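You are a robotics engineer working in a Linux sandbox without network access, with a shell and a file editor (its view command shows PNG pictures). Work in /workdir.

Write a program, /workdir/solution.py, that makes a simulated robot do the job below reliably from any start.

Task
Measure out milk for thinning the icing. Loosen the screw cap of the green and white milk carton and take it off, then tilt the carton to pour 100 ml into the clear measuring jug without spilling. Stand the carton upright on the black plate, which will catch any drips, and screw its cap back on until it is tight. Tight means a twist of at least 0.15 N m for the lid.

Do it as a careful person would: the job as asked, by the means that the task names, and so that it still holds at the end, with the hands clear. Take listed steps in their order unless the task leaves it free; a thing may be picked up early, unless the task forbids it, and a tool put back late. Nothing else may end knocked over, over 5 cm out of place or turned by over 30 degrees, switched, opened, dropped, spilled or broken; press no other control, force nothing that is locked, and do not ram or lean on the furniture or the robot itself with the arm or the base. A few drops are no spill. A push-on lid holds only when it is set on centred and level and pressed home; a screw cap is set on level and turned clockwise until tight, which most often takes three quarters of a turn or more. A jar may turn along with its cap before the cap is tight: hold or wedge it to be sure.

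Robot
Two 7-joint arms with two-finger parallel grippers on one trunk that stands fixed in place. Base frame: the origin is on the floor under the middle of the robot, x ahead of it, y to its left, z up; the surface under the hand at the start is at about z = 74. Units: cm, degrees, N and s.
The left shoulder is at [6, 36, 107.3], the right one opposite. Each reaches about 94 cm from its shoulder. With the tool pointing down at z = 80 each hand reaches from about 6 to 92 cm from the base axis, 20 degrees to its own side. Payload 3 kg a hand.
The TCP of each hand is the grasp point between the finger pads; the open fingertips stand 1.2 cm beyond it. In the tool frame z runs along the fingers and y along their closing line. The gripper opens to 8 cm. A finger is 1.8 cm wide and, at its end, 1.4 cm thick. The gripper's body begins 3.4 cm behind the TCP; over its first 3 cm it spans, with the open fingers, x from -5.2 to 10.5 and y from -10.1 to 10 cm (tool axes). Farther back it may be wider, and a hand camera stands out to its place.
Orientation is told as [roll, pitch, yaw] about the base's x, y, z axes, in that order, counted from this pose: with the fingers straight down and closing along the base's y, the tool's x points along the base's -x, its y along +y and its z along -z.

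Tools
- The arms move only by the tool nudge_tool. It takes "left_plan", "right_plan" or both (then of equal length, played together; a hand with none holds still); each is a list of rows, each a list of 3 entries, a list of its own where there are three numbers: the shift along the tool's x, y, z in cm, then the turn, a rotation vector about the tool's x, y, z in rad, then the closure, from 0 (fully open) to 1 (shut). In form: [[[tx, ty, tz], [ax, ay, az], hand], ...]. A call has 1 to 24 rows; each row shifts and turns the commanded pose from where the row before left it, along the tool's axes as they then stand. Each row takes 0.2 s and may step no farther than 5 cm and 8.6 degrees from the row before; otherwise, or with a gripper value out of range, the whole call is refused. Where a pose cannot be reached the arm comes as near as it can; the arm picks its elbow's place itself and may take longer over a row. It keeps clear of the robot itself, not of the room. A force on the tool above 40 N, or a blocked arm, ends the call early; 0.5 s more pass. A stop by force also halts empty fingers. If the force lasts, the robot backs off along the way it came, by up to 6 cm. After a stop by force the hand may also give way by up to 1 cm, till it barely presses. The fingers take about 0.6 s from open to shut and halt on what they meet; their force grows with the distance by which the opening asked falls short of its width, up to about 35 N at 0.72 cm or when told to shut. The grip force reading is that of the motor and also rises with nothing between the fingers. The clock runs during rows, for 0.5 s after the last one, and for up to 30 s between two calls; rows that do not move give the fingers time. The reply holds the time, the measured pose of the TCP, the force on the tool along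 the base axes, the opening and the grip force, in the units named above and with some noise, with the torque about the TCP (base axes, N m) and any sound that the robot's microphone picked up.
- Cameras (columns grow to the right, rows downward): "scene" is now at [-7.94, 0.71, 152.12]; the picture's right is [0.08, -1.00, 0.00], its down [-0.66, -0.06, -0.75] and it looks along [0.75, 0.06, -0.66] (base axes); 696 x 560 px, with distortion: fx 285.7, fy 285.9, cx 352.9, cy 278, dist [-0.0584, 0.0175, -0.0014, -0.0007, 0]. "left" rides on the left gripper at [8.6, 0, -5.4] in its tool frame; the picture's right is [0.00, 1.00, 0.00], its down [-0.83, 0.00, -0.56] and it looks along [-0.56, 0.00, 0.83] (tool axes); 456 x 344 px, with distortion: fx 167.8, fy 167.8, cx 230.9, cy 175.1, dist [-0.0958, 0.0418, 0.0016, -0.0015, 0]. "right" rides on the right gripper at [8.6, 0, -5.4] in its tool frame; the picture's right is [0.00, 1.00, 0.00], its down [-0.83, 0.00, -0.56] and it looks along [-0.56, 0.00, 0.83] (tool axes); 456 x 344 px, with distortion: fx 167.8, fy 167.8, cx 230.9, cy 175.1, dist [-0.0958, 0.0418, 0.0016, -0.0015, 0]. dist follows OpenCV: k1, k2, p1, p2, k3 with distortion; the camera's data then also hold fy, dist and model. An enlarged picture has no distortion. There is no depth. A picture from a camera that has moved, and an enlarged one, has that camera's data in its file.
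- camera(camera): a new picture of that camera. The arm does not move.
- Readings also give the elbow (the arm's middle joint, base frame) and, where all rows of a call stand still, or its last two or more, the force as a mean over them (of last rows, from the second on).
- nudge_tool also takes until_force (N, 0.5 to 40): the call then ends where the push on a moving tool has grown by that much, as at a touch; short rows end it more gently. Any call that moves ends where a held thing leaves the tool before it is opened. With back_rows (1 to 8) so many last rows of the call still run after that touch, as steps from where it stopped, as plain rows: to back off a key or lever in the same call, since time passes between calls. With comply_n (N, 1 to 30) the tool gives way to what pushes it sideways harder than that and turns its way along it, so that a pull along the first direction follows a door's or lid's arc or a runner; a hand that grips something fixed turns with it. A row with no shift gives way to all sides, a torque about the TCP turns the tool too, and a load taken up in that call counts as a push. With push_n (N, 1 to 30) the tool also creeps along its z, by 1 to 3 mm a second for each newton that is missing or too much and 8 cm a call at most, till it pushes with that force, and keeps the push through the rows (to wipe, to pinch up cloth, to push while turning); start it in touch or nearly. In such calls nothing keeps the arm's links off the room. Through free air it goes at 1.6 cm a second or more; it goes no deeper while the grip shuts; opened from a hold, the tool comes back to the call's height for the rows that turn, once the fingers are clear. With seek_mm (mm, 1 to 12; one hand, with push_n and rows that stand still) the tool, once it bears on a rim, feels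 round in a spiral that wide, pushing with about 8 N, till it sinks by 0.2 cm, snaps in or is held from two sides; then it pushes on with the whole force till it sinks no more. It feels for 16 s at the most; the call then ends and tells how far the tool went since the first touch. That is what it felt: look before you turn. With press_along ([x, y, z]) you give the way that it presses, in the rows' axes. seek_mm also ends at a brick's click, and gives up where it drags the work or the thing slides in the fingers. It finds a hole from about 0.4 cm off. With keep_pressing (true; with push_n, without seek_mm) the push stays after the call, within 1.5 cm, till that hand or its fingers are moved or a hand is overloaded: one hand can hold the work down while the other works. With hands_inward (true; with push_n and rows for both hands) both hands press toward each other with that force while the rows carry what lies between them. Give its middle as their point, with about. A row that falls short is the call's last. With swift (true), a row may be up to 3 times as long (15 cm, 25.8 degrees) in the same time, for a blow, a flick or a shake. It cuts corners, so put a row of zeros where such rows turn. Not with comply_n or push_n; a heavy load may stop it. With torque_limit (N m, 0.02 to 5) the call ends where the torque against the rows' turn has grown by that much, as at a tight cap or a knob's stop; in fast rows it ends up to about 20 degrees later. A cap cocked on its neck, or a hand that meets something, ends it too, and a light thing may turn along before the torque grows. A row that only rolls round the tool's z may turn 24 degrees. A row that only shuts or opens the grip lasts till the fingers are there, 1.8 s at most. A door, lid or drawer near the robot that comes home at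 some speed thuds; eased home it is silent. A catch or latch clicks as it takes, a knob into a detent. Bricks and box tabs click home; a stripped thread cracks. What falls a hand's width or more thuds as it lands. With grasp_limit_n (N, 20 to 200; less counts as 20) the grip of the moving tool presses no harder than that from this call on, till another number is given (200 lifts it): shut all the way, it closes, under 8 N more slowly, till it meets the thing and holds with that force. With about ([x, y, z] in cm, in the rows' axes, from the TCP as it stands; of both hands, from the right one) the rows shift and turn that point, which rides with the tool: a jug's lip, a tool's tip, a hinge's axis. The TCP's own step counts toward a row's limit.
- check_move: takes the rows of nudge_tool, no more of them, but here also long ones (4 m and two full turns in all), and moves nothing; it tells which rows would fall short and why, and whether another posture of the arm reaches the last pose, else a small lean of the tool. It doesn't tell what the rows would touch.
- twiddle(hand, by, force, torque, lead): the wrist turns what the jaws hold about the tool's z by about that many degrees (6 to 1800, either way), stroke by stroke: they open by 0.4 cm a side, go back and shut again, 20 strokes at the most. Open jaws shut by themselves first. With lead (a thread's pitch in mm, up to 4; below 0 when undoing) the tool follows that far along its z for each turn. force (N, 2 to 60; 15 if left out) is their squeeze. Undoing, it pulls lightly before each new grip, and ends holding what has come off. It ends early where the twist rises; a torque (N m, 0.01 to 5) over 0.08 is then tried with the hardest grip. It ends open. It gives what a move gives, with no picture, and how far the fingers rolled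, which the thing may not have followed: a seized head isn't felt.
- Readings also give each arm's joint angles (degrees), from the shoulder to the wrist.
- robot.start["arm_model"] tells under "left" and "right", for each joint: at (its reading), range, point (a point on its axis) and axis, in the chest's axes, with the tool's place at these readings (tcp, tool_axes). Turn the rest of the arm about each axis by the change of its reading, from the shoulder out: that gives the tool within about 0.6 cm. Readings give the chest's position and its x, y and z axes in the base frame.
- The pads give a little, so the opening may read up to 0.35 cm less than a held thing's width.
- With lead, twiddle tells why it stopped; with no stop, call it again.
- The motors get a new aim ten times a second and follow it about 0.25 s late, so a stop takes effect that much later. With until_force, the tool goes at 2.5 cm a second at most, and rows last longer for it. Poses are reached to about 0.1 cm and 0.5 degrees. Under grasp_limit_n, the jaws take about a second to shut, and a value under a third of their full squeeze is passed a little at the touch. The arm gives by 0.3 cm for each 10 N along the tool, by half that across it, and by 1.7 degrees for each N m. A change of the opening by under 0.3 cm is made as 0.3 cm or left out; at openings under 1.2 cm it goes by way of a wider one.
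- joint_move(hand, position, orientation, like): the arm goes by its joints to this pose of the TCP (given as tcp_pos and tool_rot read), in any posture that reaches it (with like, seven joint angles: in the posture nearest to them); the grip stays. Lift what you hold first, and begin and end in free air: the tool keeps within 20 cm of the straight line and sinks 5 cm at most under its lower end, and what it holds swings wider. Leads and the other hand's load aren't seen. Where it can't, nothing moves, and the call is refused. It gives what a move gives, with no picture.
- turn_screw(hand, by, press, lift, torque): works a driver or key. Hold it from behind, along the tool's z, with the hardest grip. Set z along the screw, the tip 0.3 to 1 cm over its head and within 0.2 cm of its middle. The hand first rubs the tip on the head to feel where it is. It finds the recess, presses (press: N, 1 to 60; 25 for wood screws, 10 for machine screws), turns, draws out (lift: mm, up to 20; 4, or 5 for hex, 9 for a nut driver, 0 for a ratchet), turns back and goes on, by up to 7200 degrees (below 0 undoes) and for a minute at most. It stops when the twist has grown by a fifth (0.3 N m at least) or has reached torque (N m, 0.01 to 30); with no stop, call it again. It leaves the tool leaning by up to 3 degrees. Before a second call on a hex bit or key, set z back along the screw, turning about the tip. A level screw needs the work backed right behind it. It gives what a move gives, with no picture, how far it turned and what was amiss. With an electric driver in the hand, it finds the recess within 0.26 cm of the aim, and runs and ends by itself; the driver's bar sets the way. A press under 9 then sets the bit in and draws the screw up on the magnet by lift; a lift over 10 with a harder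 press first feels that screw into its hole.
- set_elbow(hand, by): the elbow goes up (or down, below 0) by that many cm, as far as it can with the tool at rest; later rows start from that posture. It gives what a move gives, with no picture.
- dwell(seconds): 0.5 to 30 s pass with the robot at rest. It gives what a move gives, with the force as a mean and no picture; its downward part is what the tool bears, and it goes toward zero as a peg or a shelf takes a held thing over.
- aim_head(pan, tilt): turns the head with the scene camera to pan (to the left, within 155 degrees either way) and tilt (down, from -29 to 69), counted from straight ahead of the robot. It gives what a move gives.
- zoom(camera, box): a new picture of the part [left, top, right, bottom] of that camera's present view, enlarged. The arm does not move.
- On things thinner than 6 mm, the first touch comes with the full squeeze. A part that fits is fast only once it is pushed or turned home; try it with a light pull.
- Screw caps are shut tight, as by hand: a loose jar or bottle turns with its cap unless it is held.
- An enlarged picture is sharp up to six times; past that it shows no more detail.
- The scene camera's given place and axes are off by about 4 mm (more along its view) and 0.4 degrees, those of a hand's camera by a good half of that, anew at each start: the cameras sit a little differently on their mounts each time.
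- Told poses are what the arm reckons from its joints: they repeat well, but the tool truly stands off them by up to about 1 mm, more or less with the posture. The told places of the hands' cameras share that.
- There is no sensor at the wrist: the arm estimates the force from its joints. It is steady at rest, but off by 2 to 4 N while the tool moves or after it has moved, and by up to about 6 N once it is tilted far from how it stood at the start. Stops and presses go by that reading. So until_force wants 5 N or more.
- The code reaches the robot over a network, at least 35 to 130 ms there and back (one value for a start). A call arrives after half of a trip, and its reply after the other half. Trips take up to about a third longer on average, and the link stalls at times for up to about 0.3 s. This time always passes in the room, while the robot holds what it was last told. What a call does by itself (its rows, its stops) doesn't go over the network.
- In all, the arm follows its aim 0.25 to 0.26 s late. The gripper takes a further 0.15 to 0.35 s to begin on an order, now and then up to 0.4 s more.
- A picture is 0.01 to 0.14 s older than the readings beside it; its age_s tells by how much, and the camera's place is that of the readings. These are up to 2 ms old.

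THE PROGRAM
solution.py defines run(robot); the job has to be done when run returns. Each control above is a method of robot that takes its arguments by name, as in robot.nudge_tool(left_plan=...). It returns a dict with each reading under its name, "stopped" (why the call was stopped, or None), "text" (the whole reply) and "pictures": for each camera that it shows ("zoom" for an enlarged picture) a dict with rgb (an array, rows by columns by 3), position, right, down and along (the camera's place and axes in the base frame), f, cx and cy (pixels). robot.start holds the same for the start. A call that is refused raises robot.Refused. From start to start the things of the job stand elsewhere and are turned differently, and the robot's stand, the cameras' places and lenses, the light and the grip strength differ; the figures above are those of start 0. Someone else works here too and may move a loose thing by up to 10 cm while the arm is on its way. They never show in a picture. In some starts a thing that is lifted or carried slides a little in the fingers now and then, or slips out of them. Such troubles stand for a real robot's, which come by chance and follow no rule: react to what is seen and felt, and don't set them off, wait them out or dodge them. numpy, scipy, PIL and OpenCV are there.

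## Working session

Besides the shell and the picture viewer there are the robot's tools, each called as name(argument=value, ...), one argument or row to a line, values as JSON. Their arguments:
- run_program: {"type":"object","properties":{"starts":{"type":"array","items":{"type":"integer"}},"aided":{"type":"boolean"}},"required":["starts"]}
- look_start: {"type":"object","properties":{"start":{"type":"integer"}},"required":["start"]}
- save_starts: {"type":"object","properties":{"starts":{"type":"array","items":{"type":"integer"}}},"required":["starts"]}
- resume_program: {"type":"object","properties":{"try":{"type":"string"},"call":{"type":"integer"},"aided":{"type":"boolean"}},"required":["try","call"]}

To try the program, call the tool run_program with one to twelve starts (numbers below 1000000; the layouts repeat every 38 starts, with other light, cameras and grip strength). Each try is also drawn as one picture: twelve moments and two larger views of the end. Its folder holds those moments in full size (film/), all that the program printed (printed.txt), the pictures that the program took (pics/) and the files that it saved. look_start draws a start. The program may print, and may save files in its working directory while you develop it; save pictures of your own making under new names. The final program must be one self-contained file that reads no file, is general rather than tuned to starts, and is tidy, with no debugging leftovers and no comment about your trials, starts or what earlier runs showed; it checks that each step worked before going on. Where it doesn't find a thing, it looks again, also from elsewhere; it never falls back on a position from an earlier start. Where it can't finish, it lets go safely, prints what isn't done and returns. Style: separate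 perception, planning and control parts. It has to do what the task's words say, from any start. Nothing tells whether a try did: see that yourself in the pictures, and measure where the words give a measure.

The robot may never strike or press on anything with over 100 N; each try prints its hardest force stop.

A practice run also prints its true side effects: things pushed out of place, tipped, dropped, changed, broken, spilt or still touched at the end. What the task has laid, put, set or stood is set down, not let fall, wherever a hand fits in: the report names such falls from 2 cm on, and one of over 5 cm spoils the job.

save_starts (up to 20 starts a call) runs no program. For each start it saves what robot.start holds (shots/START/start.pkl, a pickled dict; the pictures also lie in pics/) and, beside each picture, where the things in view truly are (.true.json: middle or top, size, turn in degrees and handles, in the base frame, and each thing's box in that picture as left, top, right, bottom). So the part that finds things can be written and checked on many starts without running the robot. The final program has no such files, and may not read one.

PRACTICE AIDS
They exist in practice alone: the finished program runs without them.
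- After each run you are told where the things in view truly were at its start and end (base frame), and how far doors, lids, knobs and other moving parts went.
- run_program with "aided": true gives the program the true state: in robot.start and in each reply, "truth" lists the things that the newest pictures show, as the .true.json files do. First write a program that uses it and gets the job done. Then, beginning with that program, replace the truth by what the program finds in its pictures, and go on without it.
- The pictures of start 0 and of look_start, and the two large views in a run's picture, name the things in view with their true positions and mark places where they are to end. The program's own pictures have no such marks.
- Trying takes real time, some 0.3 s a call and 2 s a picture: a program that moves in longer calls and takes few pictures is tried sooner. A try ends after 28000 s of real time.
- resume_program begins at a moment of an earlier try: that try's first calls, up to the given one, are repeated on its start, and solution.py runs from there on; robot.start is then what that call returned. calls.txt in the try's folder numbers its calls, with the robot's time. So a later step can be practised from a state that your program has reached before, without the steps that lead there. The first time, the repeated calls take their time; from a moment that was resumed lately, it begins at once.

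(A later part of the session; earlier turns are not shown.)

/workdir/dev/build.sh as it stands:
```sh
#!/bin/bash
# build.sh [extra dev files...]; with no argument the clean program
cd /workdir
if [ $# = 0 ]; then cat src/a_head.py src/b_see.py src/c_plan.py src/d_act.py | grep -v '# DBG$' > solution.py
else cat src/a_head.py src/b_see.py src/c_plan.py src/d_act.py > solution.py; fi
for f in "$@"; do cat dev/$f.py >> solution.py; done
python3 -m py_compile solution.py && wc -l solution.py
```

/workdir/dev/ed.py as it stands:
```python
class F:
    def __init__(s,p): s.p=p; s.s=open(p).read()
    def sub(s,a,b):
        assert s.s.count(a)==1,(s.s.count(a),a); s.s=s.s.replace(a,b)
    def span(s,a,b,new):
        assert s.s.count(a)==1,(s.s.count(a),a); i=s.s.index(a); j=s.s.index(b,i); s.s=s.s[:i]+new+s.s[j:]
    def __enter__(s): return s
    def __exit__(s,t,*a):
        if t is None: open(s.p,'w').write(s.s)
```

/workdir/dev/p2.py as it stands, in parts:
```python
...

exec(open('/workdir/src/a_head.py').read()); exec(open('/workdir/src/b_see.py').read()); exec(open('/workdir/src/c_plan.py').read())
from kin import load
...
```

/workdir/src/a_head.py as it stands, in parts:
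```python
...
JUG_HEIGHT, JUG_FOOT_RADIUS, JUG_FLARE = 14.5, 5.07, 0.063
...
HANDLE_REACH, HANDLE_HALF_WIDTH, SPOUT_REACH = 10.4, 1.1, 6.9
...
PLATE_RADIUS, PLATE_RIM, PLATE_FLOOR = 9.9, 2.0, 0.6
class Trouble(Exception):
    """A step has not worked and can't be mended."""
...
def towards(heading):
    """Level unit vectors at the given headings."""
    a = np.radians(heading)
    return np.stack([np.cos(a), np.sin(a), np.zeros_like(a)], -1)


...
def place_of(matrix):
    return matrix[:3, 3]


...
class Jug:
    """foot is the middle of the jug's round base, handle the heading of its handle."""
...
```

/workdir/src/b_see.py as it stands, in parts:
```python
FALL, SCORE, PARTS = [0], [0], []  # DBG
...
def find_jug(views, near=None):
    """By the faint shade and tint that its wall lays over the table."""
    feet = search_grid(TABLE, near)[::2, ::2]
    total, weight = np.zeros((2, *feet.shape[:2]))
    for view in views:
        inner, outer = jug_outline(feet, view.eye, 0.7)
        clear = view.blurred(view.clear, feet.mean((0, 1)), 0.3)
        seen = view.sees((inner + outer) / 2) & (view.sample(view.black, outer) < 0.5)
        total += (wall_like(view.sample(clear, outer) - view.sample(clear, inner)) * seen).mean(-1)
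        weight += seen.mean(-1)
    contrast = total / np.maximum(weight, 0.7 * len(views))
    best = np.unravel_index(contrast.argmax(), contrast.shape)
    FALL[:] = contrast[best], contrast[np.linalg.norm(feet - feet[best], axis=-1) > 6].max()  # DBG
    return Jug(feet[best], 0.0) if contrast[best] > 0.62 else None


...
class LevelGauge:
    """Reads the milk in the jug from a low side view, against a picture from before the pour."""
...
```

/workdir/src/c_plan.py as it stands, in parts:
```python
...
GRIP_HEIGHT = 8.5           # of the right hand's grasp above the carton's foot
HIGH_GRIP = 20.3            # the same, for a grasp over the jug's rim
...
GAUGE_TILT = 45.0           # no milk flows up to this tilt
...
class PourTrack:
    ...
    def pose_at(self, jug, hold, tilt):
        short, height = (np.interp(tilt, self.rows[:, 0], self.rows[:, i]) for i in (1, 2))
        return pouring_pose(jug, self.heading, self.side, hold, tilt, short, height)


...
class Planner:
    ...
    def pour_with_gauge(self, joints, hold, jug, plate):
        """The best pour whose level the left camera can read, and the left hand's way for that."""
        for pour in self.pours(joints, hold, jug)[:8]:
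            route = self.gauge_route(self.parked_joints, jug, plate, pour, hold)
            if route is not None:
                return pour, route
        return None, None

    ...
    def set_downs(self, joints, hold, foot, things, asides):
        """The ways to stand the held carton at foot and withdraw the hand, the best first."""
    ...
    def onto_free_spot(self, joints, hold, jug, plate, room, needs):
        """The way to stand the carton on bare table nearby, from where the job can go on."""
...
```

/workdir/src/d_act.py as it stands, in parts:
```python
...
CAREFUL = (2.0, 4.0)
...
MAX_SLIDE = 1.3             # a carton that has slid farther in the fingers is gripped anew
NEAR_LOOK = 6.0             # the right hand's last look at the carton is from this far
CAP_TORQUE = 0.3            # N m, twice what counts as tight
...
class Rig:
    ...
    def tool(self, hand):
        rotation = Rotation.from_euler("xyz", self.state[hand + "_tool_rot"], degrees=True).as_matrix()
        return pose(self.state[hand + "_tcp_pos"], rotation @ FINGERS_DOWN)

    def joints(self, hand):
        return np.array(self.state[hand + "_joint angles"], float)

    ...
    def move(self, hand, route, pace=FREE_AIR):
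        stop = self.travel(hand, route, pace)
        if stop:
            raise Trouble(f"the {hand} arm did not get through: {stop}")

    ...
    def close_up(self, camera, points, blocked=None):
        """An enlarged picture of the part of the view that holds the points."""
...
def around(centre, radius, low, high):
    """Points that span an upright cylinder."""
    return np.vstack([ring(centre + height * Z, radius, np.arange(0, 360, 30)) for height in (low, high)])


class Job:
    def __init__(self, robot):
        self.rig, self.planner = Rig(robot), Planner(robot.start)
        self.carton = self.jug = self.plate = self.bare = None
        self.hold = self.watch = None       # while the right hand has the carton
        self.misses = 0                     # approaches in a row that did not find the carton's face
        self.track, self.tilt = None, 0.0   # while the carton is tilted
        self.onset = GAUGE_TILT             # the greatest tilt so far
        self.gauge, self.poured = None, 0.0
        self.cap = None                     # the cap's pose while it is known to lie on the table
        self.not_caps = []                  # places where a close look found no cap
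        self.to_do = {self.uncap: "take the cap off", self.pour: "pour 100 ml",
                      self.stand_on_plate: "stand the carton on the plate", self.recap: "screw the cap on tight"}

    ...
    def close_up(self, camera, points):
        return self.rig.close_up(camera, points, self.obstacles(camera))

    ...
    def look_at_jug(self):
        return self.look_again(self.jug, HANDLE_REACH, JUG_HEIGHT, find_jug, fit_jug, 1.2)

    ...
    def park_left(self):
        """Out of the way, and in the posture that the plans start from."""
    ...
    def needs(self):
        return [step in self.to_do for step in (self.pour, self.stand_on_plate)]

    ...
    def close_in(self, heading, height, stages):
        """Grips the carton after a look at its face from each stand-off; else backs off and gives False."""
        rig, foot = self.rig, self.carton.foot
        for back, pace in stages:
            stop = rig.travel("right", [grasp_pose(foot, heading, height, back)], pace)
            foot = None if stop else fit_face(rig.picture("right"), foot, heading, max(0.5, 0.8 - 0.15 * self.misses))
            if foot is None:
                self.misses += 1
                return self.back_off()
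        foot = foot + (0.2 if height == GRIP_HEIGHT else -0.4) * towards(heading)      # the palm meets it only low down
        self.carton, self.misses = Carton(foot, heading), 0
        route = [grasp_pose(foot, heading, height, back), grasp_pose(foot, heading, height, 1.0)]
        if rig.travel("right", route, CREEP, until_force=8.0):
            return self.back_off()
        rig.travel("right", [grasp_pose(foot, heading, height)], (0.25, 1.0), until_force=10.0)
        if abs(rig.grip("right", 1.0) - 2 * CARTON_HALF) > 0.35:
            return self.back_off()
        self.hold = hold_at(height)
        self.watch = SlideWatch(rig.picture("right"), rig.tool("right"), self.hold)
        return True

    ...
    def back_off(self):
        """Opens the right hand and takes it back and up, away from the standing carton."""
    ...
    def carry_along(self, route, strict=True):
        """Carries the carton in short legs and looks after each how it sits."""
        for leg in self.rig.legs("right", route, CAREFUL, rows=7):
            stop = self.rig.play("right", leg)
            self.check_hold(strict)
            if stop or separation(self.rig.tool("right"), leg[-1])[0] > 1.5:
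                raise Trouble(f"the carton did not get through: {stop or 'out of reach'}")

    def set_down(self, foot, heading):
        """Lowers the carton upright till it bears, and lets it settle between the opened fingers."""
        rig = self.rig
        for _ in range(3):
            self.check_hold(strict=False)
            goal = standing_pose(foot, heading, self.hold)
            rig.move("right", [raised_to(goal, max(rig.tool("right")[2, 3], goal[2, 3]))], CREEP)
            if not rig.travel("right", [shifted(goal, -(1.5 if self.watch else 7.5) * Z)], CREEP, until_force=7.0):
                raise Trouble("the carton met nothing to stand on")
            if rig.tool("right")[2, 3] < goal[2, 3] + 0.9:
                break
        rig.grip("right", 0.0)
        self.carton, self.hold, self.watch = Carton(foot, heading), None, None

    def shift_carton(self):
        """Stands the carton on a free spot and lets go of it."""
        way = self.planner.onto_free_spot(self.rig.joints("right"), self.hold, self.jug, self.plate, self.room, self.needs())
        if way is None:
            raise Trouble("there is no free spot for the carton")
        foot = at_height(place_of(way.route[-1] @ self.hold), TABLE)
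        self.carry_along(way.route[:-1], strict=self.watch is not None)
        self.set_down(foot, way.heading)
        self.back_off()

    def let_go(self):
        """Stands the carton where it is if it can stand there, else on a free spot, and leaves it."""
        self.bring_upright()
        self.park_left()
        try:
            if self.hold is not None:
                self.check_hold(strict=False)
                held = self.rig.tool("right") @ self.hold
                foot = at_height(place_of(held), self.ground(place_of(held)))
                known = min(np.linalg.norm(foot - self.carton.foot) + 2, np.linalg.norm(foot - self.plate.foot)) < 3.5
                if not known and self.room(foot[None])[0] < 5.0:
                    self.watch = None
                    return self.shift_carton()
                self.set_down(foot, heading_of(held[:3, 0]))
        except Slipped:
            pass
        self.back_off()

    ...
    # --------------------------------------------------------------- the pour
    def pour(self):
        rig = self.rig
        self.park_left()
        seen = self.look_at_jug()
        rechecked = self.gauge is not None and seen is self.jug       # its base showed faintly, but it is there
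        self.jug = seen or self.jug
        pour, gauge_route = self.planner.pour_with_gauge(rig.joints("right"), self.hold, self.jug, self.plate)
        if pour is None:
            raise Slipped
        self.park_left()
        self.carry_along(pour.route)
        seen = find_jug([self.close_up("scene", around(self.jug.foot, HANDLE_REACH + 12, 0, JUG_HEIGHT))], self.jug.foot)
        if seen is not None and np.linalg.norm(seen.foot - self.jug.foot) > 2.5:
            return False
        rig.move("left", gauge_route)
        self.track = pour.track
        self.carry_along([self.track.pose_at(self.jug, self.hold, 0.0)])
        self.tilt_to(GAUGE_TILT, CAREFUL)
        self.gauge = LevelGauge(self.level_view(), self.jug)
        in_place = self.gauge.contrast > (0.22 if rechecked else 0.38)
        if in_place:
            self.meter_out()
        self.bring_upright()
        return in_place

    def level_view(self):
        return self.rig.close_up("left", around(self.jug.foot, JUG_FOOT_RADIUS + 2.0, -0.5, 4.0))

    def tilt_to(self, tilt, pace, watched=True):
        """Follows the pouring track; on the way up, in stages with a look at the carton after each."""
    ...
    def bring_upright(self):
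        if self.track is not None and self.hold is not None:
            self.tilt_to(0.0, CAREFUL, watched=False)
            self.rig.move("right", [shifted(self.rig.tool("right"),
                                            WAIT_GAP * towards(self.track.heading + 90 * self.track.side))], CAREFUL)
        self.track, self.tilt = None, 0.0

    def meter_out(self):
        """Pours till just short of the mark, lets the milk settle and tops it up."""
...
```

```bash
cd /workdir/dev; python3 - <<'E'
from ed import F
with F('/workdir/src/b_see.py') as f:
    f.sub('''    """By the faint shade and tint that its wall lays over the table."""''','''    """By the faint shade and tint that its wall lays over the table; less will do where it is expected."""''')
    f.sub('''    FALL[:] = contrast[best], contrast[np.linalg.norm(feet - feet[best], axis=-1) > 6].max()  # DBG
    return Jug(feet[best], 0.0) if contrast[best] > 0.62 else None''','''    rival = contrast[np.linalg.norm(feet - feet[best], axis=-1) > 6].max()
    expected = near is not None and np.linalg.norm(feet[best] - near) < 2 and contrast[best] > rival + 0.15
    FALL[:] = contrast[best], rival  # DBG
    return Jug(feet[best], 0.0) if contrast[best] > (0.45 if expected else 0.62) else None''')
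with F('/workdir/src/d_act.py') as f:
    f.span("    def pour(self):","    def level_view",'''    def pour(self):
        """False if the jug doesn't seem to be in its place; where a new look finds it there, less proof will do."""
        rig = self.rig
        self.park_left()
        seen = self.look_at_jug()
        rechecked, self.jug = seen is self.doubted, seen or self.jug
        pour, gauge_route = self.planner.pour_with_gauge(rig.joints("right"), self.hold, self.jug, self.plate)
        if pour is None:
            raise Slipped
        self.park_left()
        self.carry_along(pour.route)
        self.doubted = self.jug
        seen = find_jug([self.close_up("scene", around(self.jug.foot, HANDLE_REACH + 12, 0, JUG_HEIGHT))], self.jug.foot)
        if not rechecked and seen is not None and np.linalg.norm(seen.foot - self.jug.foot) > 2.5:
            return False
        rig.move("left", gauge_route)
        self.track = pour.track
        self.carry_along([self.track.pose_at(self.jug, self.hold, 0.0)])
        self.tilt_to(GAUGE_TILT, CAREFUL)
        self.gauge = LevelGauge(self.level_view(), self.jug)
        in_place = self.gauge.contrast > (0.22 if rechecked else 0.38)
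        if in_place:
            self.meter_out()
        self.bring_upright()
        return in_place

''')
    f.sub("rechecked, self.jug = seen is self.doubted, seen or self.jug","rechecked = seen is not None and seen is self.doubted\n        self.jug = seen or self.jug")
    f.sub("""        self.gauge, self.poured = None, 0.0
""","""        self.gauge, self.poured = None, 0.0
        self.doubted = None                 # the jug as the last try at pouring had it
""")
E
cat faults.py
```

```text
# ===== recovery rehearsal layer =====
LAYOUT={0:[56.0,-3.6],1:[52.7,-22.9],2:[56.6,-0.8],3:[68.1,-20.6],4:[61.5,-15.3],5:[57.2,-7.0],6:[56.1,-10.5],7:[64.9,-1.9],8:[63.9,-13.9],9:[60.0,-0.3],10:[71.2,-15.4],11:[73.4,-9.5],12:[60.5,-1.8],13:[53.3,15.3],14:[54.1,-2.2],15:[69.8,-13.8],16:[54.4,-2.3],17:[50.9,-6.5],18:[72.0,-17.7],19:[66.3,-6.5],20:[62.6,-6.4],21:[50.4,-2.8],22:[70.1,5.7],23:[63.8,-9.2],24:[54.4,4.9],25:[70.5,13.9],26:[52.9,8.4],27:[63.2,1.1],28:[51.0,-5.7],29:[62.8,-5.4],30:[55.6,-19.7],31:[63.3,8.5],32:[58.1,-10.2],33:[57.6,-5.9],34:[63.6,-0.4],35:[60.3,-3.8],36:[52.0,-4.5],37:[61.3,2.6]}
FAULTS={0:'drop_out',1:'drop_back',14:'drop_neck',16:'drop_out2',17:'jug_late',19:'drop_lift',20:'plate_late',21:'carton_late',23:'drop_back',24:'drop_out'}
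STATE={}
def fault():
    if 'f' not in STATE:
        c=T('milk carton')['centre'][:2]
        STATE['f']=FAULTS.get(min(LAYOUT,key=lambda n:np.linalg.norm(np.subtract(LAYOUT[n],c)))); print('FAULT',STATE['f'])
    return STATE['f']
def once(name):
    if fault()==name and not STATE.get('done'):
        STATE['done']=1; print('FAULT now',name); return True
def drop(rig):
    rig.grip('left',0.0); rig.wait(1.0); rig.grip('left',1.0)
    rig.picture('scene'); print('FAULT lid',LAST.get('lid'))
def _after(cls,name,g):
    f=getattr(cls,name)
    def h(self,*a,**k):
        r=f(self,*a,**k); g(self,r); return r
    setattr(cls,name,h)
def _sv(s,r):
    if once('carton_moved'): s.carton=Carton(s.carton.foot+(-5,7,0),s.carton.yaw+15)
    if once('carton_far'): s.carton=Carton(s.carton.foot+(3,-22,0),s.carton.yaw+15)
_after(Job,'survey',_sv)
def _pc(s,r):
    if s.cap is not None and once('cap_moved'): s.cap=shifted(s.cap,(-3,-8,0))
    if once('jug_moved'): s.jug=Jug(s.jug.foot+(6,-7,0),s.jug.handle+20)
_after(Job,'put_cap_down',_pc)
def _lj(s,r):
    if r is not None and once('jug_late'): r.foot=r.foot+(2,7,0)
_after(Job,'look_at_jug',_lj)
def _lp(s,r):
    if r is not None and once('plate_late'): r.foot=r.foot+(4,-6,0)
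_after(Job,'look_at_plate',_lp)
def _us(s,r):
    if once('drop_lift'): drop(s.rig)
_after(Job,'unscrew',_us)
_ci=Job.close_in
def ci(s,h,z,st):
    if once('carton_late'): s.carton=Carton(s.carton.foot+5*towards(h+130),s.carton.yaw)
    return _ci(s,h,z,st)
Job.close_in=ci
_move=Rig.move
def move(self,hand,route,pace=FREE_AIR):
    st=[f.name for f in traceback.extract_stack()]
    if hand=='left' and self.opening('left')<3:
        if 'put_cap_down' in st and (once('drop_out') or once('drop_out2')):
            _move(self,hand,[blend(self.tool('left'),route[len(route)-2],0.5 if fault()=='drop_out' else 0.2)],pace); drop(self); route=route[-2:]
        elif 'find_neck' in st and once('drop_back'):
            _move(self,hand,[blend(self.tool('left'),route[-1],0.3)],pace); drop(self)
        elif 'find_neck' in st and once('drop_neck'):
            _move(self,hand,route,pace); drop(self); return
    return _move(self,hand,route,pace)
Rig.move=move
```

```bash
cd /workdir; sed 's/  */ /g' runs/025_start130/printed.txt | grep -v "^ nudge\|read \|check_hold" | cut -c1-230 | tail -32; for r in 114 133; do echo; sed 's/  */ /g' runs/025_start$r/printed.txt | grep -v "^ nudge\|read \|check_hold\|joint_move" | cut -c1-200 | grep -A22 "FAULT now"; done
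```

```text
 30.9 close_in Carton(foot=array([54.69, -2.51, 74. ]), yaw=np.float64(-34.073347433607694)) h8.5 -> True 6.85 TRUE milk [54.7, -2.4] y-34 t0 z[74.0, 97.3]
 40.0 find_neck Carton(foot=array([54.79, -2.42, 74. ]), yaw=np.float64(-34.073347433607694)) TRUE milk [54.8, -2.4] y-34 t0 z[74.0, 97.3]; lid [54.8, -2.4] y-34 t0 z[96.6, 97.7]
 . neck_shown 0.32 [1.1 0.61]
 82.0 unscrew None None [1.1 0.61] TRUE lid [54.8, -2.3] y-146 t1 z[102.3, 103.4]
FAULT now drop_out2
FAULT lid {'name': 'lid', 'centre': [55.6, 5.3, 74.5], 'size': [2.7, 2.7, 1.1], 'yaw': 157.0, 'tilt': 180, 'foot_top_z': [74.0, 75.1]}
 109.0 look_at_cap False (array([74. , 29. , 74.55]), array([0., 0., 1.])) [inf] TRUE lid [55.6, 5.3] y157 t180 z[74.0, 75.1]
 111.9 put_cap_down None None [inf] TRUE lid [55.6, 5.3] y157 t180 z[74.0, 75.1]
 120.5 find_neck Carton(foot=array([54.85, -2.39, 74. ]), yaw=np.float64(-34.073347433607694)) TRUE milk [54.8, -2.4] y-34 t0 z[74.0, 97.3]; lid [55.6, 5.3] y157 t180 z[74.0, 75.1]
 . neck_shown 1.2 [inf]
 joint_move 124.8 left [32.97, 49.98, 120.02] q [-23 -47 -3 140 -2 86 -25] F [1.7, 0.4, 0.7] M [0.25, 0.12, 0.02] o 7.94 
 joint_move 131.0 left [32.95, 50.02, 119.95] q [-23 -47 -3 141 -2 86 -25] F [0.4, -0.2, 0.6] M [0.23, 0.05, -0.01] o 7.94 
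 joint_move 137.6 left [32.98, 50.02, 120.03] q [-23 -47 -3 140 -2 86 -25] F [1.2, -0.3, 0.7] M [0.18, 0.05, 0.04] o 7.94 
 joint_move 145.3 left [32.95, 50.03, 119.97] q [-23 -47 -3 140 -2 86 -25] F [0.6, -0.3, 0.4] M [0.16, -0.01, -0.06] o 7.94 
 joint_move 152.9 left [32.97, 50.02, 120.02] q [-23 -47 -3 140 -2 86 -25] F [2.4, 0.1, -0.3] M [0.13, 0.26, 0.11] o 7.94 
 152.9 search_cap None (array([57.85, -1.72, 75.35]), array([0.94, 0.34, 0. ])) [0.16] TRUE lid [55.6, 5.3] y157 t180 z[74.0, 75.1]
 . find_jug None [0.4 0.37]
 . find_jug Jug(foot=array([ 60.44, -18.35, 74. ]), handle=0.0) [0.92 0.4 ]
 157.9 look_at_jug Jug(foot=array([ 60.44, -18.35, 74. ]), handle=-92.0) same True [0.92 0.4 ] TRUE meas [60.4, -19.7] y-91 t0 z[74.0, 88.5]
 157.9 pour_with_gauge side 1 heading -20 detour 0.0
 joint_move 162.6 left [32.98, 50.02, 120.0] q [-23 -46 -3 140 -2 86 -25] F [1.4, -0.5, 1.4] M [0.22, -0.03, 0.06] o 7.94 
 . find_jug None [0.37 0.36]
 180.5 __init__ gauge contrast 0.70 shift [-0.3 -0.04 0.06]
 286.2 meter_out 99.8 ml at 81.7
 joint_move 298.7 left [33.04, 50.01, 120.03] q [-23 -47 -3 140 -2 86 -25] F [1.3, -0.8, 0.3] M [0.18, 0.01, -0.05] o 7.94 
 298.7 look_at_plate Plate(foot=array([59.35, 18.36, 74. ])) same True TRUE side [59.2, 18.4] y14 t0 z[74.0, 76.0]
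!! shift_carton Trouble('there is no free spot for the carton')
Not done: stand the carton on the plate, screw the cap on tight (there is no free spot for the carton)
!! shift_carton Trouble('there is no free spot for the carton')
While letting go: there is no free spot for the carton
 .
END ['stand the carton on the plate', 'screw the cap on tight'] 100 ml at 81.7 298.7

FAULT now drop_out
FAULT lid {'name': 'lid', 'centre': [52.2, 13.8, 75.5], 'size': [2.7, 2.7, 1.1], 'yaw': -74.0, 'tilt': 17, 'foot_top_z': [74.5, 76.6]}
 112.0 look_at_cap False (array([48. , 30. , 74.55]), array([0., 0., 1.])) [inf] TRUE lid [52.2, 13.8] y-74 t17 z[74.5, 76.6]
 115.0 put_cap_down None None [inf] TRUE lid [52.2, 13.8] y-74 t17 z[74.5, 76.6]
 122.3 find_neck Carton(foot=array([56.21, -3.48, 74. ]), yaw=np.float64(13.125579390796872)) TRUE milk [56.2, -3.5] y13 t0 z[74.0, 97.3]; lid [52.2, 13.8] y-74 t17 z[74.5, 76.6]
 . neck_shown 1.2 [inf]
 127.0 search_cap None (array([52.5 , 13.63, 75.15]), array([0., 0., 1.])) [0.13] TRUE lid [52.2, 13.8] y-74 t17 z[74.5, 76.6]
 . find_jug None [0.41 0.32]
 . find_jug Jug(foot=array([ 61. , -20.92, 74. ]), handle=0.0) [0.99 0.24]
 132.7 look_at_jug Jug(foot=array([ 61. , -20.92, 74. ]), handle=-92.0) same True [0.99 0.24] TRUE meas [60.8, -22.4] y-93 t0 z[74.0, 88.5]
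 132.7 pour_with_gauge side 1 heading 1 detour 0.0
 . find_jug None [0.32 0.25]
 153.3 __init__ gauge contrast 0.71 shift [-0.06 0.03 0.13]
 250.8 meter_out 99.8 ml at 81.8
 263.6 look_at_plate Plate(foot=array([57.67, 18.06, 74. ])) same True TRUE side [57.7, 18.1] y-179 t0 z[74.0, 76.0]
 271.4 set_down Carton(foot=array([59. , 1.5, 74. ]), yaw=np.float64(-4.716685817785098)) TRUE milk [59.3, 1.2] y-7 t0 z[74.0, 97.3]
 278.5 shift_carton 
 278.5 let_go 
 289.6 look_at_cap True (array([52.19, 13.61, 75.15]), array([0., 0., 1.])) [0.11] TRUE lid [52.2, 13.8] y-74 t17 z[74.5, 76.6]
 . cap_in_hand (array([0.64, 0.01, 1.1 ]), np.float64(81.18458931852045)) [0.05]
 296.8 held_cap None (array([52.19, 13.61, 75.15]), array([0., 0., 1.])) [0.05] TRUE lid [52.2, 14.0] y-78 t10 z[74.4, 76.1]
 304.6 look_at_cap True (array([51.23, 13.81, 75.15]), array([0., 0., 1.])) [0.14] TRUE lid [51.3, 14.0] y-78 t20 z[74.5, 76.7]
 . cap_in_hand (array([0.61, 0.06, 0.62]), np.float64(-3.2153209091635135)) [0.04]

FAULT now drop_lift
FAULT lid {'name': 'lid', 'centre': [58.7, -1.3, 85.1], 'size': [2.7, 2.7, 1.1], 'yaw': 34.0, 'tilt': 172, 'foot_top_z': [84.3, 85.9]}
 95.0 find_neck Carton(foot=array([66.46, -6.54, 74. ]), yaw=np.float64(7.058467730670763)) TRUE milk [66.5, -6.5] y-173 t0 z[74.0, 97.3]; lid [58.7, -1.3] y34 t172 z[84.3, 85.9]
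 . neck_shown 1.2 [1.02 0.48]
 134.1 search_cap None None [0.56] TRUE lid [58.9, -1.3] y34 t176 z[84.3, 85.7]
 . find_jug None [0.38 0.34]
 . find_jug Jug(foot=array([ 66.76, -33.06, 74. ]), handle=0.0) [0.89 0.38]
 139.4 look_at_jug Jug(foot=array([ 66.76, -33.06, 74. ]), handle=68.0) same True [0.89 0.38] TRUE meas [67.3, -31.6] y68 t0 z[74.0, 88.5]
 139.4 pour_with_gauge side -1 heading -91 detour 0.0
 . find_jug None [0. 0.]
 168.3 __init__ gauge contrast 0.70 shift [-0.08 0.01 0.25]
 283.5 meter_out 98.3 ml at 84.5
 296.4 look_at_plate Plate(foot=array([69.17, 13.89, 74. ])) same True TRUE side [69.0, 14.0] y90 t0 z[74.0, 76.0]
 328.6 search_cap None None [0.08 0. ] TRUE lid [58.3, -27.1] y-64 t180 z[74.0, 75.1]
 328.6 in_the_way False
 342.9 look_at_plate Plate(foot=array([69.17, 13.89, 74. ])) same True TRUE side [69.0, 14.0] y90 t0 z[74.0, 76.0]
 348.5 set_down Carton(foot=array([69.17, 13.89, 74.6 ]), yaw=np.float64(-5.701893191166327)) TRUE milk [69.1, 13.9] y174 t1 z[74.6, 98.0]
 . fit_face [68.86 13.84 74.6 ] [1.02 0. ]
 357.6 close_in Carton(foot=array([69.06, 13.82, 74.6 ]), yaw=np.float64(-5.701893191166327)) h8.5 -> True 6.84 TRUE milk [69.0, 13.8] y174 t0 z[74.6, 97.9]
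 384.2 search_cap None None [1.02 0. ] TRUE lid [58.3, -27.1] y-64 t180 z[74.0, 75.1]
 388.1 set_down Carton(foot=array([69.03, 13.8 , 74.6 ]), yaw=-5.799958793796801) TRUE milk [69.0, 13.7] y173 t0 z[74.6, 97.9]
 395.2 let_go 
 425.5 search_cap None None [0.03 0. ] TRUE lid [58.3, -27.1] y-64 t180 z[74.0, 75.1]
```

```bash
cd /workdir/dev; python3 - <<'E'
from ed import F
with F('/workdir/src/d_act.py') as f:
    f.span("    def shift_carton(self):","    def let_go",'''    def shift_carton(self):
        """Stands the carton on a free spot, failing that on the plate or where it stood, and lets go of it."""
        planner, joints = self.planner, self.rig.joints("right")
        way = planner.onto_free_spot(joints, self.hold, self.jug, self.plate, self.room, self.needs())
        for foot in (self.plate.foot + PLATE_FLOOR * Z, self.carton.foot):
            if way is None and (self.cap is None or np.linalg.norm(place_of(self.cap) - foot) > 7):
                way = next(iter(planner.set_downs(joints, self.hold, foot, [self.jug], np.r_[-100:110:10])), None)
        if way is None:
            raise Trouble("there is no free spot for the carton")
        foot = place_of(way.route[-1] @ self.hold)
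        self.carry_along(way.route[:-1], strict=self.watch is not None)
        self.set_down(foot, way.heading)
        self.back_off()

''')
    f.sub("""            if rig.tool("right")[2, 3] < goal[2, 3] + 0.9:
                break
""","""            if rig.tool("right")[2, 3] < goal[2, 3] + 0.9:
                break
        else:
            raise Trouble("something lies under the carton")
""")
    f.sub("""        foot = foot + (0.2 if height == GRIP_HEIGHT else -0.4) * towards(heading)      # the palm meets it only low down
""","""        foot = foot + GRIP_DEPTH[height] * towards(heading)
""")
    f.sub("""NEAR_LOOK = 6.0 ""","""GRIP_DEPTH = {GRIP_HEIGHT: 0.2, HIGH_GRIP: -0.4}    # the palm presses on the carton low down, but would tip it higher up
NEAR_LOOK = 6.0 """)
E
./build.sh dbg
```

```text
2145 solution.py
```

run_program(
  starts=[126,152,153,154,155,156,157,158,159,160,161,162],
  aided=true,
)

```text
start 126: the program ran to its end; ended at 382 s after 258 calls; force stops 0; side effects: none; picture: runs/026_start126/film.png
truly, at the start (base frame, cm): milk carton middle [60.5, -1.8, 85.6], turned -38.0 degrees; measuring jug middle [69.6, -33.4, 81.2], turned -112.0 degrees; side plate middle [76.5, 18.2, 75.0], turned -91.0 degrees; lid middle [60.5, -1.8, 97.1], turned -39.0 degrees
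truly, at the end (base frame, cm): milk carton middle [76.6, 18.3, 86.3], turned 22.0 degrees; measuring jug middle [69.6, -33.4, 81.2], turned -112.0 degrees; side plate middle [76.5, 18.2, 75.0], turned -91.0 degrees; lid middle [76.6, 18.3, 97.7], turned -89.0 degrees; teaspoon middle [63.0, 33.5, 74.7], turned -180.0 degrees
5   28  -29   91 -142   28  -21] F [1.2, 3.8, 1.5] M [-0.29, -0.14, -0.36] o 7.96 
 381.3 look_at_carton True Carton(foot=array([76.68, 18.17, 74.6 ]), yaw=22.435642182290216) TRUE milk [76.6, 18.3] y22 t0 z[74.6, 97.9]
 381.3 look_at_plate Plate(foot=array([76.22, 17.99, 74.  ])) same True TRUE side [76.5, 18.2] y-91 t0 z[74.0, 76.0]
 381.3 stands_on_plate True
DONE
                                                                                                                                                                                                                                                                                                                                                                                                                                                                                                                                                                                                                                                                                                                                                                                                                                                                                                                                                                                                                                                                                                                                                                                                                                                                                                                                                                                                                                                                                                                                                                                                                                                                                                                                                                  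                                                                                                                                                                                                                                                                                                                                                                                                                  .
END [] 104 ml at 84.7 381.3

start 152: the program ran to its end; ended at 382 s after 261 calls; force stops 0; side effects: none; picture: runs/026_start152/film.png
truly, at the start (base frame, cm): milk carton middle [56.0, -3.6, 85.6], turned 13.0 degrees; measuring jug middle [60.8, -22.5, 81.2], turned -93.0 degrees; side plate middle [57.7, 18.1, 75.0], turned -179.0 degrees; lid middle [56.0, -3.6, 97.1], turned 13.0 degrees
truly, at the end (base frame, cm): milk carton middle [57.6, 17.2, 86.3], turned 2.0 degrees; measuring jug middle [60.8, -22.5, 81.2], turned -93.0 degrees; side plate middle [57.8, 18.1, 75.0], turned -179.0 degrees; lid middle [57.6, 17.2, 97.7], turned 111.0 degrees; teaspoon middle [58.0, 33.5, 74.7], turned -180.0 degrees; teaspoon middle [56.2, 37.1, 74.7], turned 178.0 degrees
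  95   14  -33  115 -103   62  -48] F [1.8, 2.6, 0.0] M [-0.1, 0.55, 0.16] o 7.95 
 381.9 look_at_carton True Carton(foot=array([57.46, 17.2 , 74.6 ]), yaw=2.2709198218915745) TRUE milk [57.6, 17.2] y2 t0 z[74.6, 97.9]
 381.9 look_at_plate Plate(foot=array([57.1 , 17.33, 74.  ])) same True TRUE side [57.8, 18.1] y-179 t0 z[74.0, 76.0]
 381.9 stands_on_plate True
DONE
                                                                                                                                                                                                                                                                                                                                                                                                                                                                                                                                                                                                                                                                                                                                                                                                                                                                                                                                                                                                                                                                                                                                                                                                                                                                                                                                                                                                                                                                                                                                                                                                                                                                                                                                                                                                                                                                                                                                                                                                                                                                                                              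                                                                      .
END [] 100 ml at 83.0 381.9

start 153: the program ran to its end; ended at 514 s after 334 calls; force stops 0; side effects: none; picture: runs/026_start153/film.png
truly, at the start (base frame, cm): milk carton middle [52.7, -22.9, 85.6], turned 0.0 degrees; measuring jug middle [64.1, -35.2, 81.2], turned 94.0 degrees; side plate middle [59.4, 13.7, 75.0], turned 6.0 degrees; lid middle [52.7, -22.9, 97.1], turned 0.0 degrees
truly, at the end (base frame, cm): milk carton middle [59.6, 13.9, 86.3], turned 90.0 degrees; measuring jug middle [64.1, -35.2, 81.2], turned 94.0 degrees; side plate middle [59.4, 13.7, 75.0], turned 6.0 degrees; lid middle [59.6, 13.9, 97.7], turned -100.0 degrees; teaspoon middle [63.0, 28.5, 74.7], turned -180.0 degrees; teaspoon middle [61.2, 32.1, 74.7], turned 178.0 degrees
 75   11  -14  117 -106   66  -48] F [1.1, 3.6, -0.3] M [0.19, -0.12, -0.2] o 7.96 
 513.5 look_at_carton True Carton(foot=array([59.66, 13.74, 74.6 ]), yaw=-0.34504635923304394) TRUE milk [59.6, 13.9] y90 t0 z[74.6, 97.9]
 513.5 look_at_plate Plate(foot=array([59.46, 13.77, 74.  ])) same True TRUE side [59.4, 13.7] y6 t0 z[74.0, 76.0]
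 513.5 stands_on_plate True
DONE
                                                                                                                                                                                                                                                                                                                                                                                                                                                                                                                                                                                                                                                                                                                                                                                                                                                                                                                                                                                                                                                                                                                                                                                                                                                                                                                                                                                                                                                                                                                                                                                                                                                                                                                                                                                                                                                                                                                                                                                                                                                                                                                                                                                    .
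END [] 98 ml at 88.0 513.5

start 154: the program ran to its end; ended at 425 s after 276 calls; force stops 0; side effects: none; picture: runs/026_start154/film.png
truly, at the start (base frame, cm): milk carton middle [56.6, -0.8, 85.6], turned -2.0 degrees; measuring jug middle [65.5, -17.1, 81.2], turned 83.0 degrees; side plate middle [60.9, 15.9, 75.0], turned -178.0 degrees; lid middle [56.6, -0.8, 97.1], turned -2.0 degrees; teaspoon middle [63.0, 33.5, 74.7], turned -180.0 degrees; teaspoon middle [61.2, 37.1, 74.7], turned 178.0 degrees; teaspoon middle [63.4, 40.7, 74.7], turned 176.0 degrees
truly, at the end (base frame, cm): milk carton middle [61.1, 15.9, 86.3], turned -1.0 degrees; measuring jug middle [65.5, -17.1, 81.2], turned 83.0 degrees; side plate middle [60.9, 15.9, 75.0], turned -178.0 degrees; lid middle [61.1, 15.9, 97.7], turned -175.0 degrees; teaspoon middle [63.0, 33.5, 74.7], turned -180.0 degrees
[  75   15  -15  111 -105   65  -50] F [3.9, 2.3, -1.5] M [0.2, -0.39, -0.44] o 7.95 
 424.8 look_at_carton True Carton(foot=array([61.1 , 15.85, 74.6 ]), yaw=88.75395458432578) TRUE milk [61.1, 15.9] y-1 t0 z[74.6, 97.9]
 424.8 look_at_plate Plate(foot=array([60.7, 16.2, 74. ])) same True TRUE side [60.9, 15.9] y-178 t0 z[74.0, 76.0]
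 424.8 stands_on_plate True
DONE
                                                                                                                                                                                                                                                                                                                                                                                                                                                                                                                                                                                                                                                                                                                                                                                                                                                                                                                                                                                                                                                                                                                                                                                                                                                                                                                                                                                                                                                                                                                                                                                                                                                                                                                                                                                                                                                                                                                                                                                                                                                                                                                                                                                    .
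END [] 101 ml at 83.6 424.8

start 155: the program ran to its end; ended at 581 s after 382 calls; force stops 0; side effects: none; picture: runs/026_start155/film.png
truly, at the start (base frame, cm): milk carton middle [68.1, -20.6, 85.6], turned 178.0 degrees; measuring jug middle [59.0, -36.3, 81.2], turned -4.0 degrees; side plate middle [58.0, 12.6, 75.0], turned -11.0 degrees; lid middle [68.1, -20.6, 97.1], turned 178.0 degrees
truly, at the end (base frame, cm): milk carton middle [58.3, 12.8, 86.3], turned 179.0 degrees; measuring jug middle [59.0, -36.3, 81.2], turned -4.0 degrees; side plate middle [58.0, 12.6, 75.0], turned -11.0 degrees; lid middle [58.3, 12.8, 97.7], turned 58.0 degrees; lid middle [56.0, 50.5, 80.6], turned 90.0 degrees; teaspoon middle [58.0, 28.5, 74.7], turned -180.0 degrees; teaspoon middle [56.2, 32.1, 74.7], turned 178.0 degrees; teaspoon middle [58.4, 35.7, 74.7], turned 176.0 degrees
, 12.92, 74.6 ]), yaw=-1.0862815928370728) TRUE milk [58.3, 12.8] y179 t0 z[74.6, 97.9]
    nudge_tool 580.2 left [59.21, 29.45, 117.51] q [  7  -5  -2 109   7  76 -91] F [-0.7, -0.2, -1.4] M [-0.29, -0.2, -0.05] o 8.0 
 580.2 look_at_plate Plate(foot=array([58.02, 12.66, 74.  ])) same True TRUE side [58.0, 12.6] y-11 t0 z[74.0, 76.0]
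 580.2 stands_on_plate True
DONE
                                                                                                                                                                                                                                                                                                                                                                                                                                                                                                                                                                                                                                                                                                                                                                                                                                                                                                                                                                                                                                                                                                                                                                                                                                                                                                                                                                                                                                                                                                                                                                                                                                                                                                                                                                                                                                                                                                                                                                                                                                                                                                                                                                                    .
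END [] 100 ml at 84.2 580.2

start 156: the program ran to its end; ended at 371 s after 233 calls; force stops 0; side effects: none; picture: runs/026_start156/film.png
truly, at the start (base frame, cm): milk carton middle [61.5, -15.3, 85.6], turned -151.0 degrees; measuring jug middle [64.0, -46.3, 81.2], turned -161.0 degrees; side plate middle [66.2, 8.3, 75.0], turned -53.0 degrees; lid middle [61.5, -15.3, 97.1], turned -151.0 degrees
truly, at the end (base frame, cm): milk carton middle [66.3, 8.1, 86.3], turned -99.0 degrees; measuring jug middle [64.0, -46.3, 81.2], turned -161.0 degrees; side plate middle [66.3, 8.3, 75.0], turned -53.0 degrees; lid middle [66.3, 8.1, 97.7], turned -175.0 degrees; teaspoon middle [68.0, 28.5, 74.7], turned -180.0 degrees
03] q [102  21 -53 113 -98  55 -47] F [2.9, -1.4, -1.4] M [-0.26, 0.02, 0.1] o 7.95 
 370.8 look_at_carton True Carton(foot=array([66.12,  8.11, 74.6 ]), yaw=81.76781139925612) TRUE milk [66.3, 8.1] y-99 t0 z[74.6, 97.9]
 370.8 look_at_plate Plate(foot=array([65.89,  8.26, 74.  ])) same True TRUE side [66.3, 8.3] y-53 t0 z[74.0, 76.0]
 370.8 stands_on_plate True
DONE
                                                                                                                                                                                                                                                                                                                                                                                                                                                                                                                                                                                                                                                                                                                                                                                                                                                                                                                                                                                                                                                                                                                                                                                                                                                                                                 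                                                                                                                                                                                                                                                                                                                                                                                                                                                                                                                                                                                                                                                                                                                                                                                                                                                                                   .
END [] 100 ml at 81.2 370.8

start 157: the program ran to its end; ended at 378 s after 247 calls; force stops 0; side effects: none; picture: runs/026_start157/film.png
truly, at the start (base frame, cm): milk carton middle [57.2, -7.0, 85.6], turned -156.0 degrees; measuring jug middle [53.8, -32.0, 81.2], turned 167.0 degrees; side plate middle [64.0, 19.0, 75.0], turned 90.0 degrees; lid middle [57.2, -7.0, 97.1], turned -156.0 degrees
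truly, at the end (base frame, cm): milk carton middle [63.9, 18.9, 86.3], turned -91.0 degrees; measuring jug middle [53.8, -32.0, 81.2], turned 167.0 degrees; side plate middle [64.0, 19.0, 75.0], turned 90.0 degrees; lid middle [63.9, 18.9, 97.7], turned 128.0 degrees; teaspoon middle [58.0, 33.5, 74.7], turned -180.0 degrees; teaspoon middle [56.2, 37.1, 74.7], turned 178.0 degrees
[ 98  28 -46 102 -94  52 -50] F [3.0, -0.1, -1.7] M [-0.18, -0.09, -0.21] o 7.96 
 377.6 look_at_carton True Carton(foot=array([63.94, 18.9 , 74.6 ]), yaw=-0.4891905911192082) TRUE milk [63.9, 18.9] y-91 t0 z[74.6, 97.9]
 377.6 look_at_plate Plate(foot=array([63.77, 18.94, 74.  ])) same True TRUE side [64.0, 19.0] y90 t0 z[74.0, 76.0]
 377.6 stands_on_plate True
DONE
                                                                                                                                                                                                                                                                                                                                                                                                                                                                                                                                                                                                                                                                                                                                                                                                                                                                                                                                                                                                                                                                                                                                                                                                                                                                                                                                                                                                                                                                                                                                                                                                                                                                                                         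                                                                                                                                                                                                                                                                                                                                                                                                                                                                           .
END [] 101 ml at 85.3 377.6

start 158: the program ran to its end; ended at 390 s after 247 calls; force stops 0; side effects: none; picture: runs/026_start158/film.png
truly, at the start (base frame, cm): milk carton middle [56.1, -10.5, 85.6], turned -66.0 degrees; measuring jug middle [62.5, -32.8, 81.2], turned 27.0 degrees; side plate middle [60.2, 14.7, 75.0], turned -93.0 degrees; lid middle [56.1, -10.5, 97.1], turned -66.0 degrees
truly, at the end (base frame, cm): milk carton middle [60.2, 14.7, 86.3], turned -1.0 degrees; measuring jug middle [62.5, -32.8, 81.2], turned 27.0 degrees; side plate middle [60.2, 14.7, 75.0], turned -93.0 degrees; lid middle [60.2, 14.7, 97.7], turned -104.0 degrees; lid middle [56.0, 50.5, 80.6], turned 90.0 degrees; teaspoon middle [58.0, 28.5, 74.7], turned -180.0 degrees; teaspoon middle [56.2, 32.1, 74.7], turned 178.0 degrees; teaspoon middle [58.4, 35.7, 74.7], turned 176.0 degrees
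60.16, 14.77, 74.6 ]), yaw=89.09043457948637) TRUE milk [60.2, 14.7] y-1 t0 z[74.6, 97.9]
    nudge_tool 389.4 left [60.42, 31.51, 117.69] q [  5  -3  -2 107   7  76 -91] F [0.2, -0.3, 0.8] M [-0.1, -0.11, 0.02] o 8.01 
 389.4 look_at_plate Plate(foot=array([59.9 , 14.65, 74.  ])) same True TRUE side [60.2, 14.7] y-93 t0 z[74.0, 76.0]
 389.4 stands_on_plate True
DONE
                                                                                                                                                                                                                                                                                                                                                                                                                                                                                                                                                                                                                                                                                                                                                                                                                                                                                                                                                                                                                                                                                                                                                                                                                                                                                                                                                                                                                                                                                                                                                                                                                                                                                                                                                                                                                                                                                                                                                                                                                                                                                                              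                                                                      .
END [] 100 ml at 81.7 389.4

start 159: the program ran to its end; ended at 394 s after 249 calls; force stops 1, the hardest at 40 N; side effects: none; picture: runs/026_start159/film.png
truly, at the start (base frame, cm): milk carton middle [64.9, -1.9, 85.6], turned 73.0 degrees; measuring jug middle [53.6, -35.7, 81.2], turned 172.0 degrees; side plate middle [64.0, 19.0, 75.0], turned 90.0 degrees; lid middle [64.9, -1.9, 97.1], turned 73.0 degrees
truly, at the end (base frame, cm): milk carton middle [64.2, 19.1, 86.3], turned 90.0 degrees; measuring jug middle [53.6, -35.7, 81.2], turned 172.0 degrees; side plate middle [64.0, 19.0, 75.0], turned 90.0 degrees; lid middle [64.2, 19.1, 97.7], turned 81.0 degrees; teaspoon middle [58.0, 33.5, 74.7], turned -180.0 degrees; teaspoon middle [56.2, 37.1, 74.7], turned 178.0 degrees
0, 1.2, 0.0] M [0.09, 0.13, -0.15] o 7.95 ['stops so far: 1, the hardest at 40 N']
 393.8 look_at_carton True Carton(foot=array([64.24, 19.19, 74.6 ]), yaw=-0.2096908844447425) TRUE milk [64.2, 19.1] y90 t0 z[74.6, 97.9]
 393.8 look_at_plate Plate(foot=array([64.18, 19.01, 74.  ])) same True TRUE side [64.0, 19.0] y90 t0 z[74.0, 76.0]
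 393.8 stands_on_plate True
DONE
                                                                                                                                                                                                                                                                                                                                                                                                                                                                                                                                                                                                                                                                                                                                                                                                                                                                                                                                                                                                                                                                                                                                                                                                                                                                                                                                                                                                                                                                                                                                                                                                                                                                                                                                                                                                                                                                                                                                                                                                                                                                                                                                                                                    .
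END [] 100 ml at 85.0 393.8

start 160: the program ran to its end; ended at 440 s after 293 calls; force stops 0; side effects: none; picture: runs/026_start160/film.png
truly, at the start (base frame, cm): milk carton middle [63.9, -13.9, 85.6], turned -137.0 degrees; measuring jug middle [69.3, -29.8, 81.2], turned -85.0 degrees; side plate middle [54.7, 9.5, 75.0], turned -109.0 degrees; lid middle [63.9, -13.9, 97.1], turned -137.0 degrees
truly, at the end (base frame, cm): milk carton middle [54.7, 9.4, 86.3], turned -91.0 degrees; measuring jug middle [69.3, -29.8, 81.2], turned -84.0 degrees; side plate middle [54.7, 9.5, 75.0], turned -109.0 degrees; lid middle [54.7, 9.4, 97.7], turned 76.0 degrees; teaspoon middle [58.0, 28.5, 74.7], turned -180.0 degrees; teaspoon middle [56.2, 32.1, 74.7], turned 178.0 degrees; lid middle [56.0, 50.5, 80.6], turned 90.0 degrees; teaspoon middle [58.4, 35.7, 74.7], turned 176.0 degrees
54.66,  9.54, 74.6 ]), yaw=89.24448366020974) TRUE milk [54.7, 9.4] y-91 t0 z[74.6, 97.9]
    nudge_tool 440.0 left [57.08, 26.02, 117.72] q [ 10  -8  -1 112   7  76 -92] F [-0.6, 0.0, 0.0] M [0.11, -0.04, -0.03] o 7.99 
 440.0 look_at_plate Plate(foot=array([54.51,  9.44, 74.  ])) same True TRUE side [54.7, 9.5] y-109 t0 z[74.0, 76.0]
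 440.0 stands_on_plate True
DONE
                                                                                                                                                                                                                                                                                                                                                                                                                                                                                                                                                                                                                                                                                                                                                                                                                                                                                                                                                                                                                                                                                                                                                                                                                                                                                                                                                                                                                                                                                                                                                                                                                                                                                                                                                                                                                                                                                                                                                                                                                                                                                                                                                                                    .
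END [] 98 ml at 88.1 440.0

start 161: the program ran to its end; ended at 397 s after 271 calls; force stops 0; side effects: none; picture: runs/026_start161/film.png
truly, at the start (base frame, cm): milk carton middle [60.0, -0.3, 85.6], turned 152.0 degrees; measuring jug middle [57.5, -44.2, 81.2], turned 8.0 degrees; side plate middle [73.6, 20.0, 75.0], turned -6.0 degrees; lid middle [60.0, -0.3, 97.1], turned 152.0 degrees
truly, at the end (base frame, cm): milk carton middle [74.1, 20.1, 86.3], turned -168.0 degrees; measuring jug middle [57.5, -44.2, 81.2], turned 8.0 degrees; side plate middle [73.6, 20.0, 75.0], turned -6.0 degrees; lid middle [74.1, 20.1, 97.7], turned 168.0 degrees; teaspoon middle [63.0, 33.5, 74.7], turned -180.0 degrees; teaspoon middle [61.2, 37.1, 74.7], turned 178.0 degrees
   28  -21   92 -119   40  -42] F [-5.1, -2.9, -4.0] M [0.1, -0.48, -0.02] o 7.94 
 396.4 look_at_carton True Carton(foot=array([74.13, 20.12, 74.6 ]), yaw=12.141529552769747) TRUE milk [74.1, 20.1] y-168 t0 z[74.6, 97.9]
 396.4 look_at_plate Plate(foot=array([73.53, 19.97, 74.  ])) same True TRUE side [73.6, 20.0] y-6 t0 z[74.0, 76.0]
 396.4 stands_on_plate True
DONE
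                                                                                                                                                                                                                                                                                                                                                                                                                                                                                                                                                                                                                                                                                                                                                                                                                                                                                                                                                                                                                                                                                                                                                                                                                                                                                                                                                                                                                                                                                                                                                                                                                                                                                                                                                                                                                                                                                                                                                                                                                                                                                                                                                                                    .
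END [] 97 ml at 87.9 396.4

start 162: the program ran to its end; ended at 438 s after 281 calls; force stops 0; side effects: none; picture: runs/026_start162/film.png
truly, at the start (base frame, cm): milk carton middle [71.2, -15.4, 85.6], turned 122.0 degrees; measuring jug middle [55.7, -23.6, 81.2], turned -84.0 degrees; side plate middle [62.8, 18.1, 75.0], turned -165.0 degrees; lid middle [71.2, -15.4, 97.1], turned 122.0 degrees
truly, at the end (base frame, cm): milk carton middle [62.4, 17.8, 86.3], turned 180.0 degrees; measuring jug middle [55.7, -23.6, 81.2], turned -84.0 degrees; side plate middle [62.8, 18.1, 75.0], turned -165.0 degrees; lid middle [62.4, 17.8, 97.7], turned 145.0 degrees; teaspoon middle [63.0, 33.5, 74.7], turned -180.0 degrees; teaspoon middle [61.2, 37.1, 74.7], turned 178.0 degrees
 18  -11  107 -105   64  -51] F [1.0, 4.1, 5.8] M [-0.26, 0.46, -0.11] o 7.94 
 437.6 look_at_carton True Carton(foot=array([62.42, 17.7 , 74.6 ]), yaw=-0.28758175965263577) TRUE milk [62.4, 17.8] y180 t0 z[74.6, 97.9]
 437.6 look_at_plate Plate(foot=array([62.18, 18.  , 74.  ])) same True TRUE side [62.8, 18.1] y-165 t0 z[74.0, 76.0]
 437.6 stands_on_plate True
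DONE
                                                                                                                                                                                                                                                                                                                                                                                                                                                                                                                                                                                                                                                                                                                                                                                                                                                                                                                                                                                                                                                                                                                                                                                                                                                                                                                                                                                                                                                                                                                                                                                                                                                                                                                                                                                                                                                                                                                                                                                                                                                                                                                                                                                    .
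END [] 101 ml at 88.1 437.6
```

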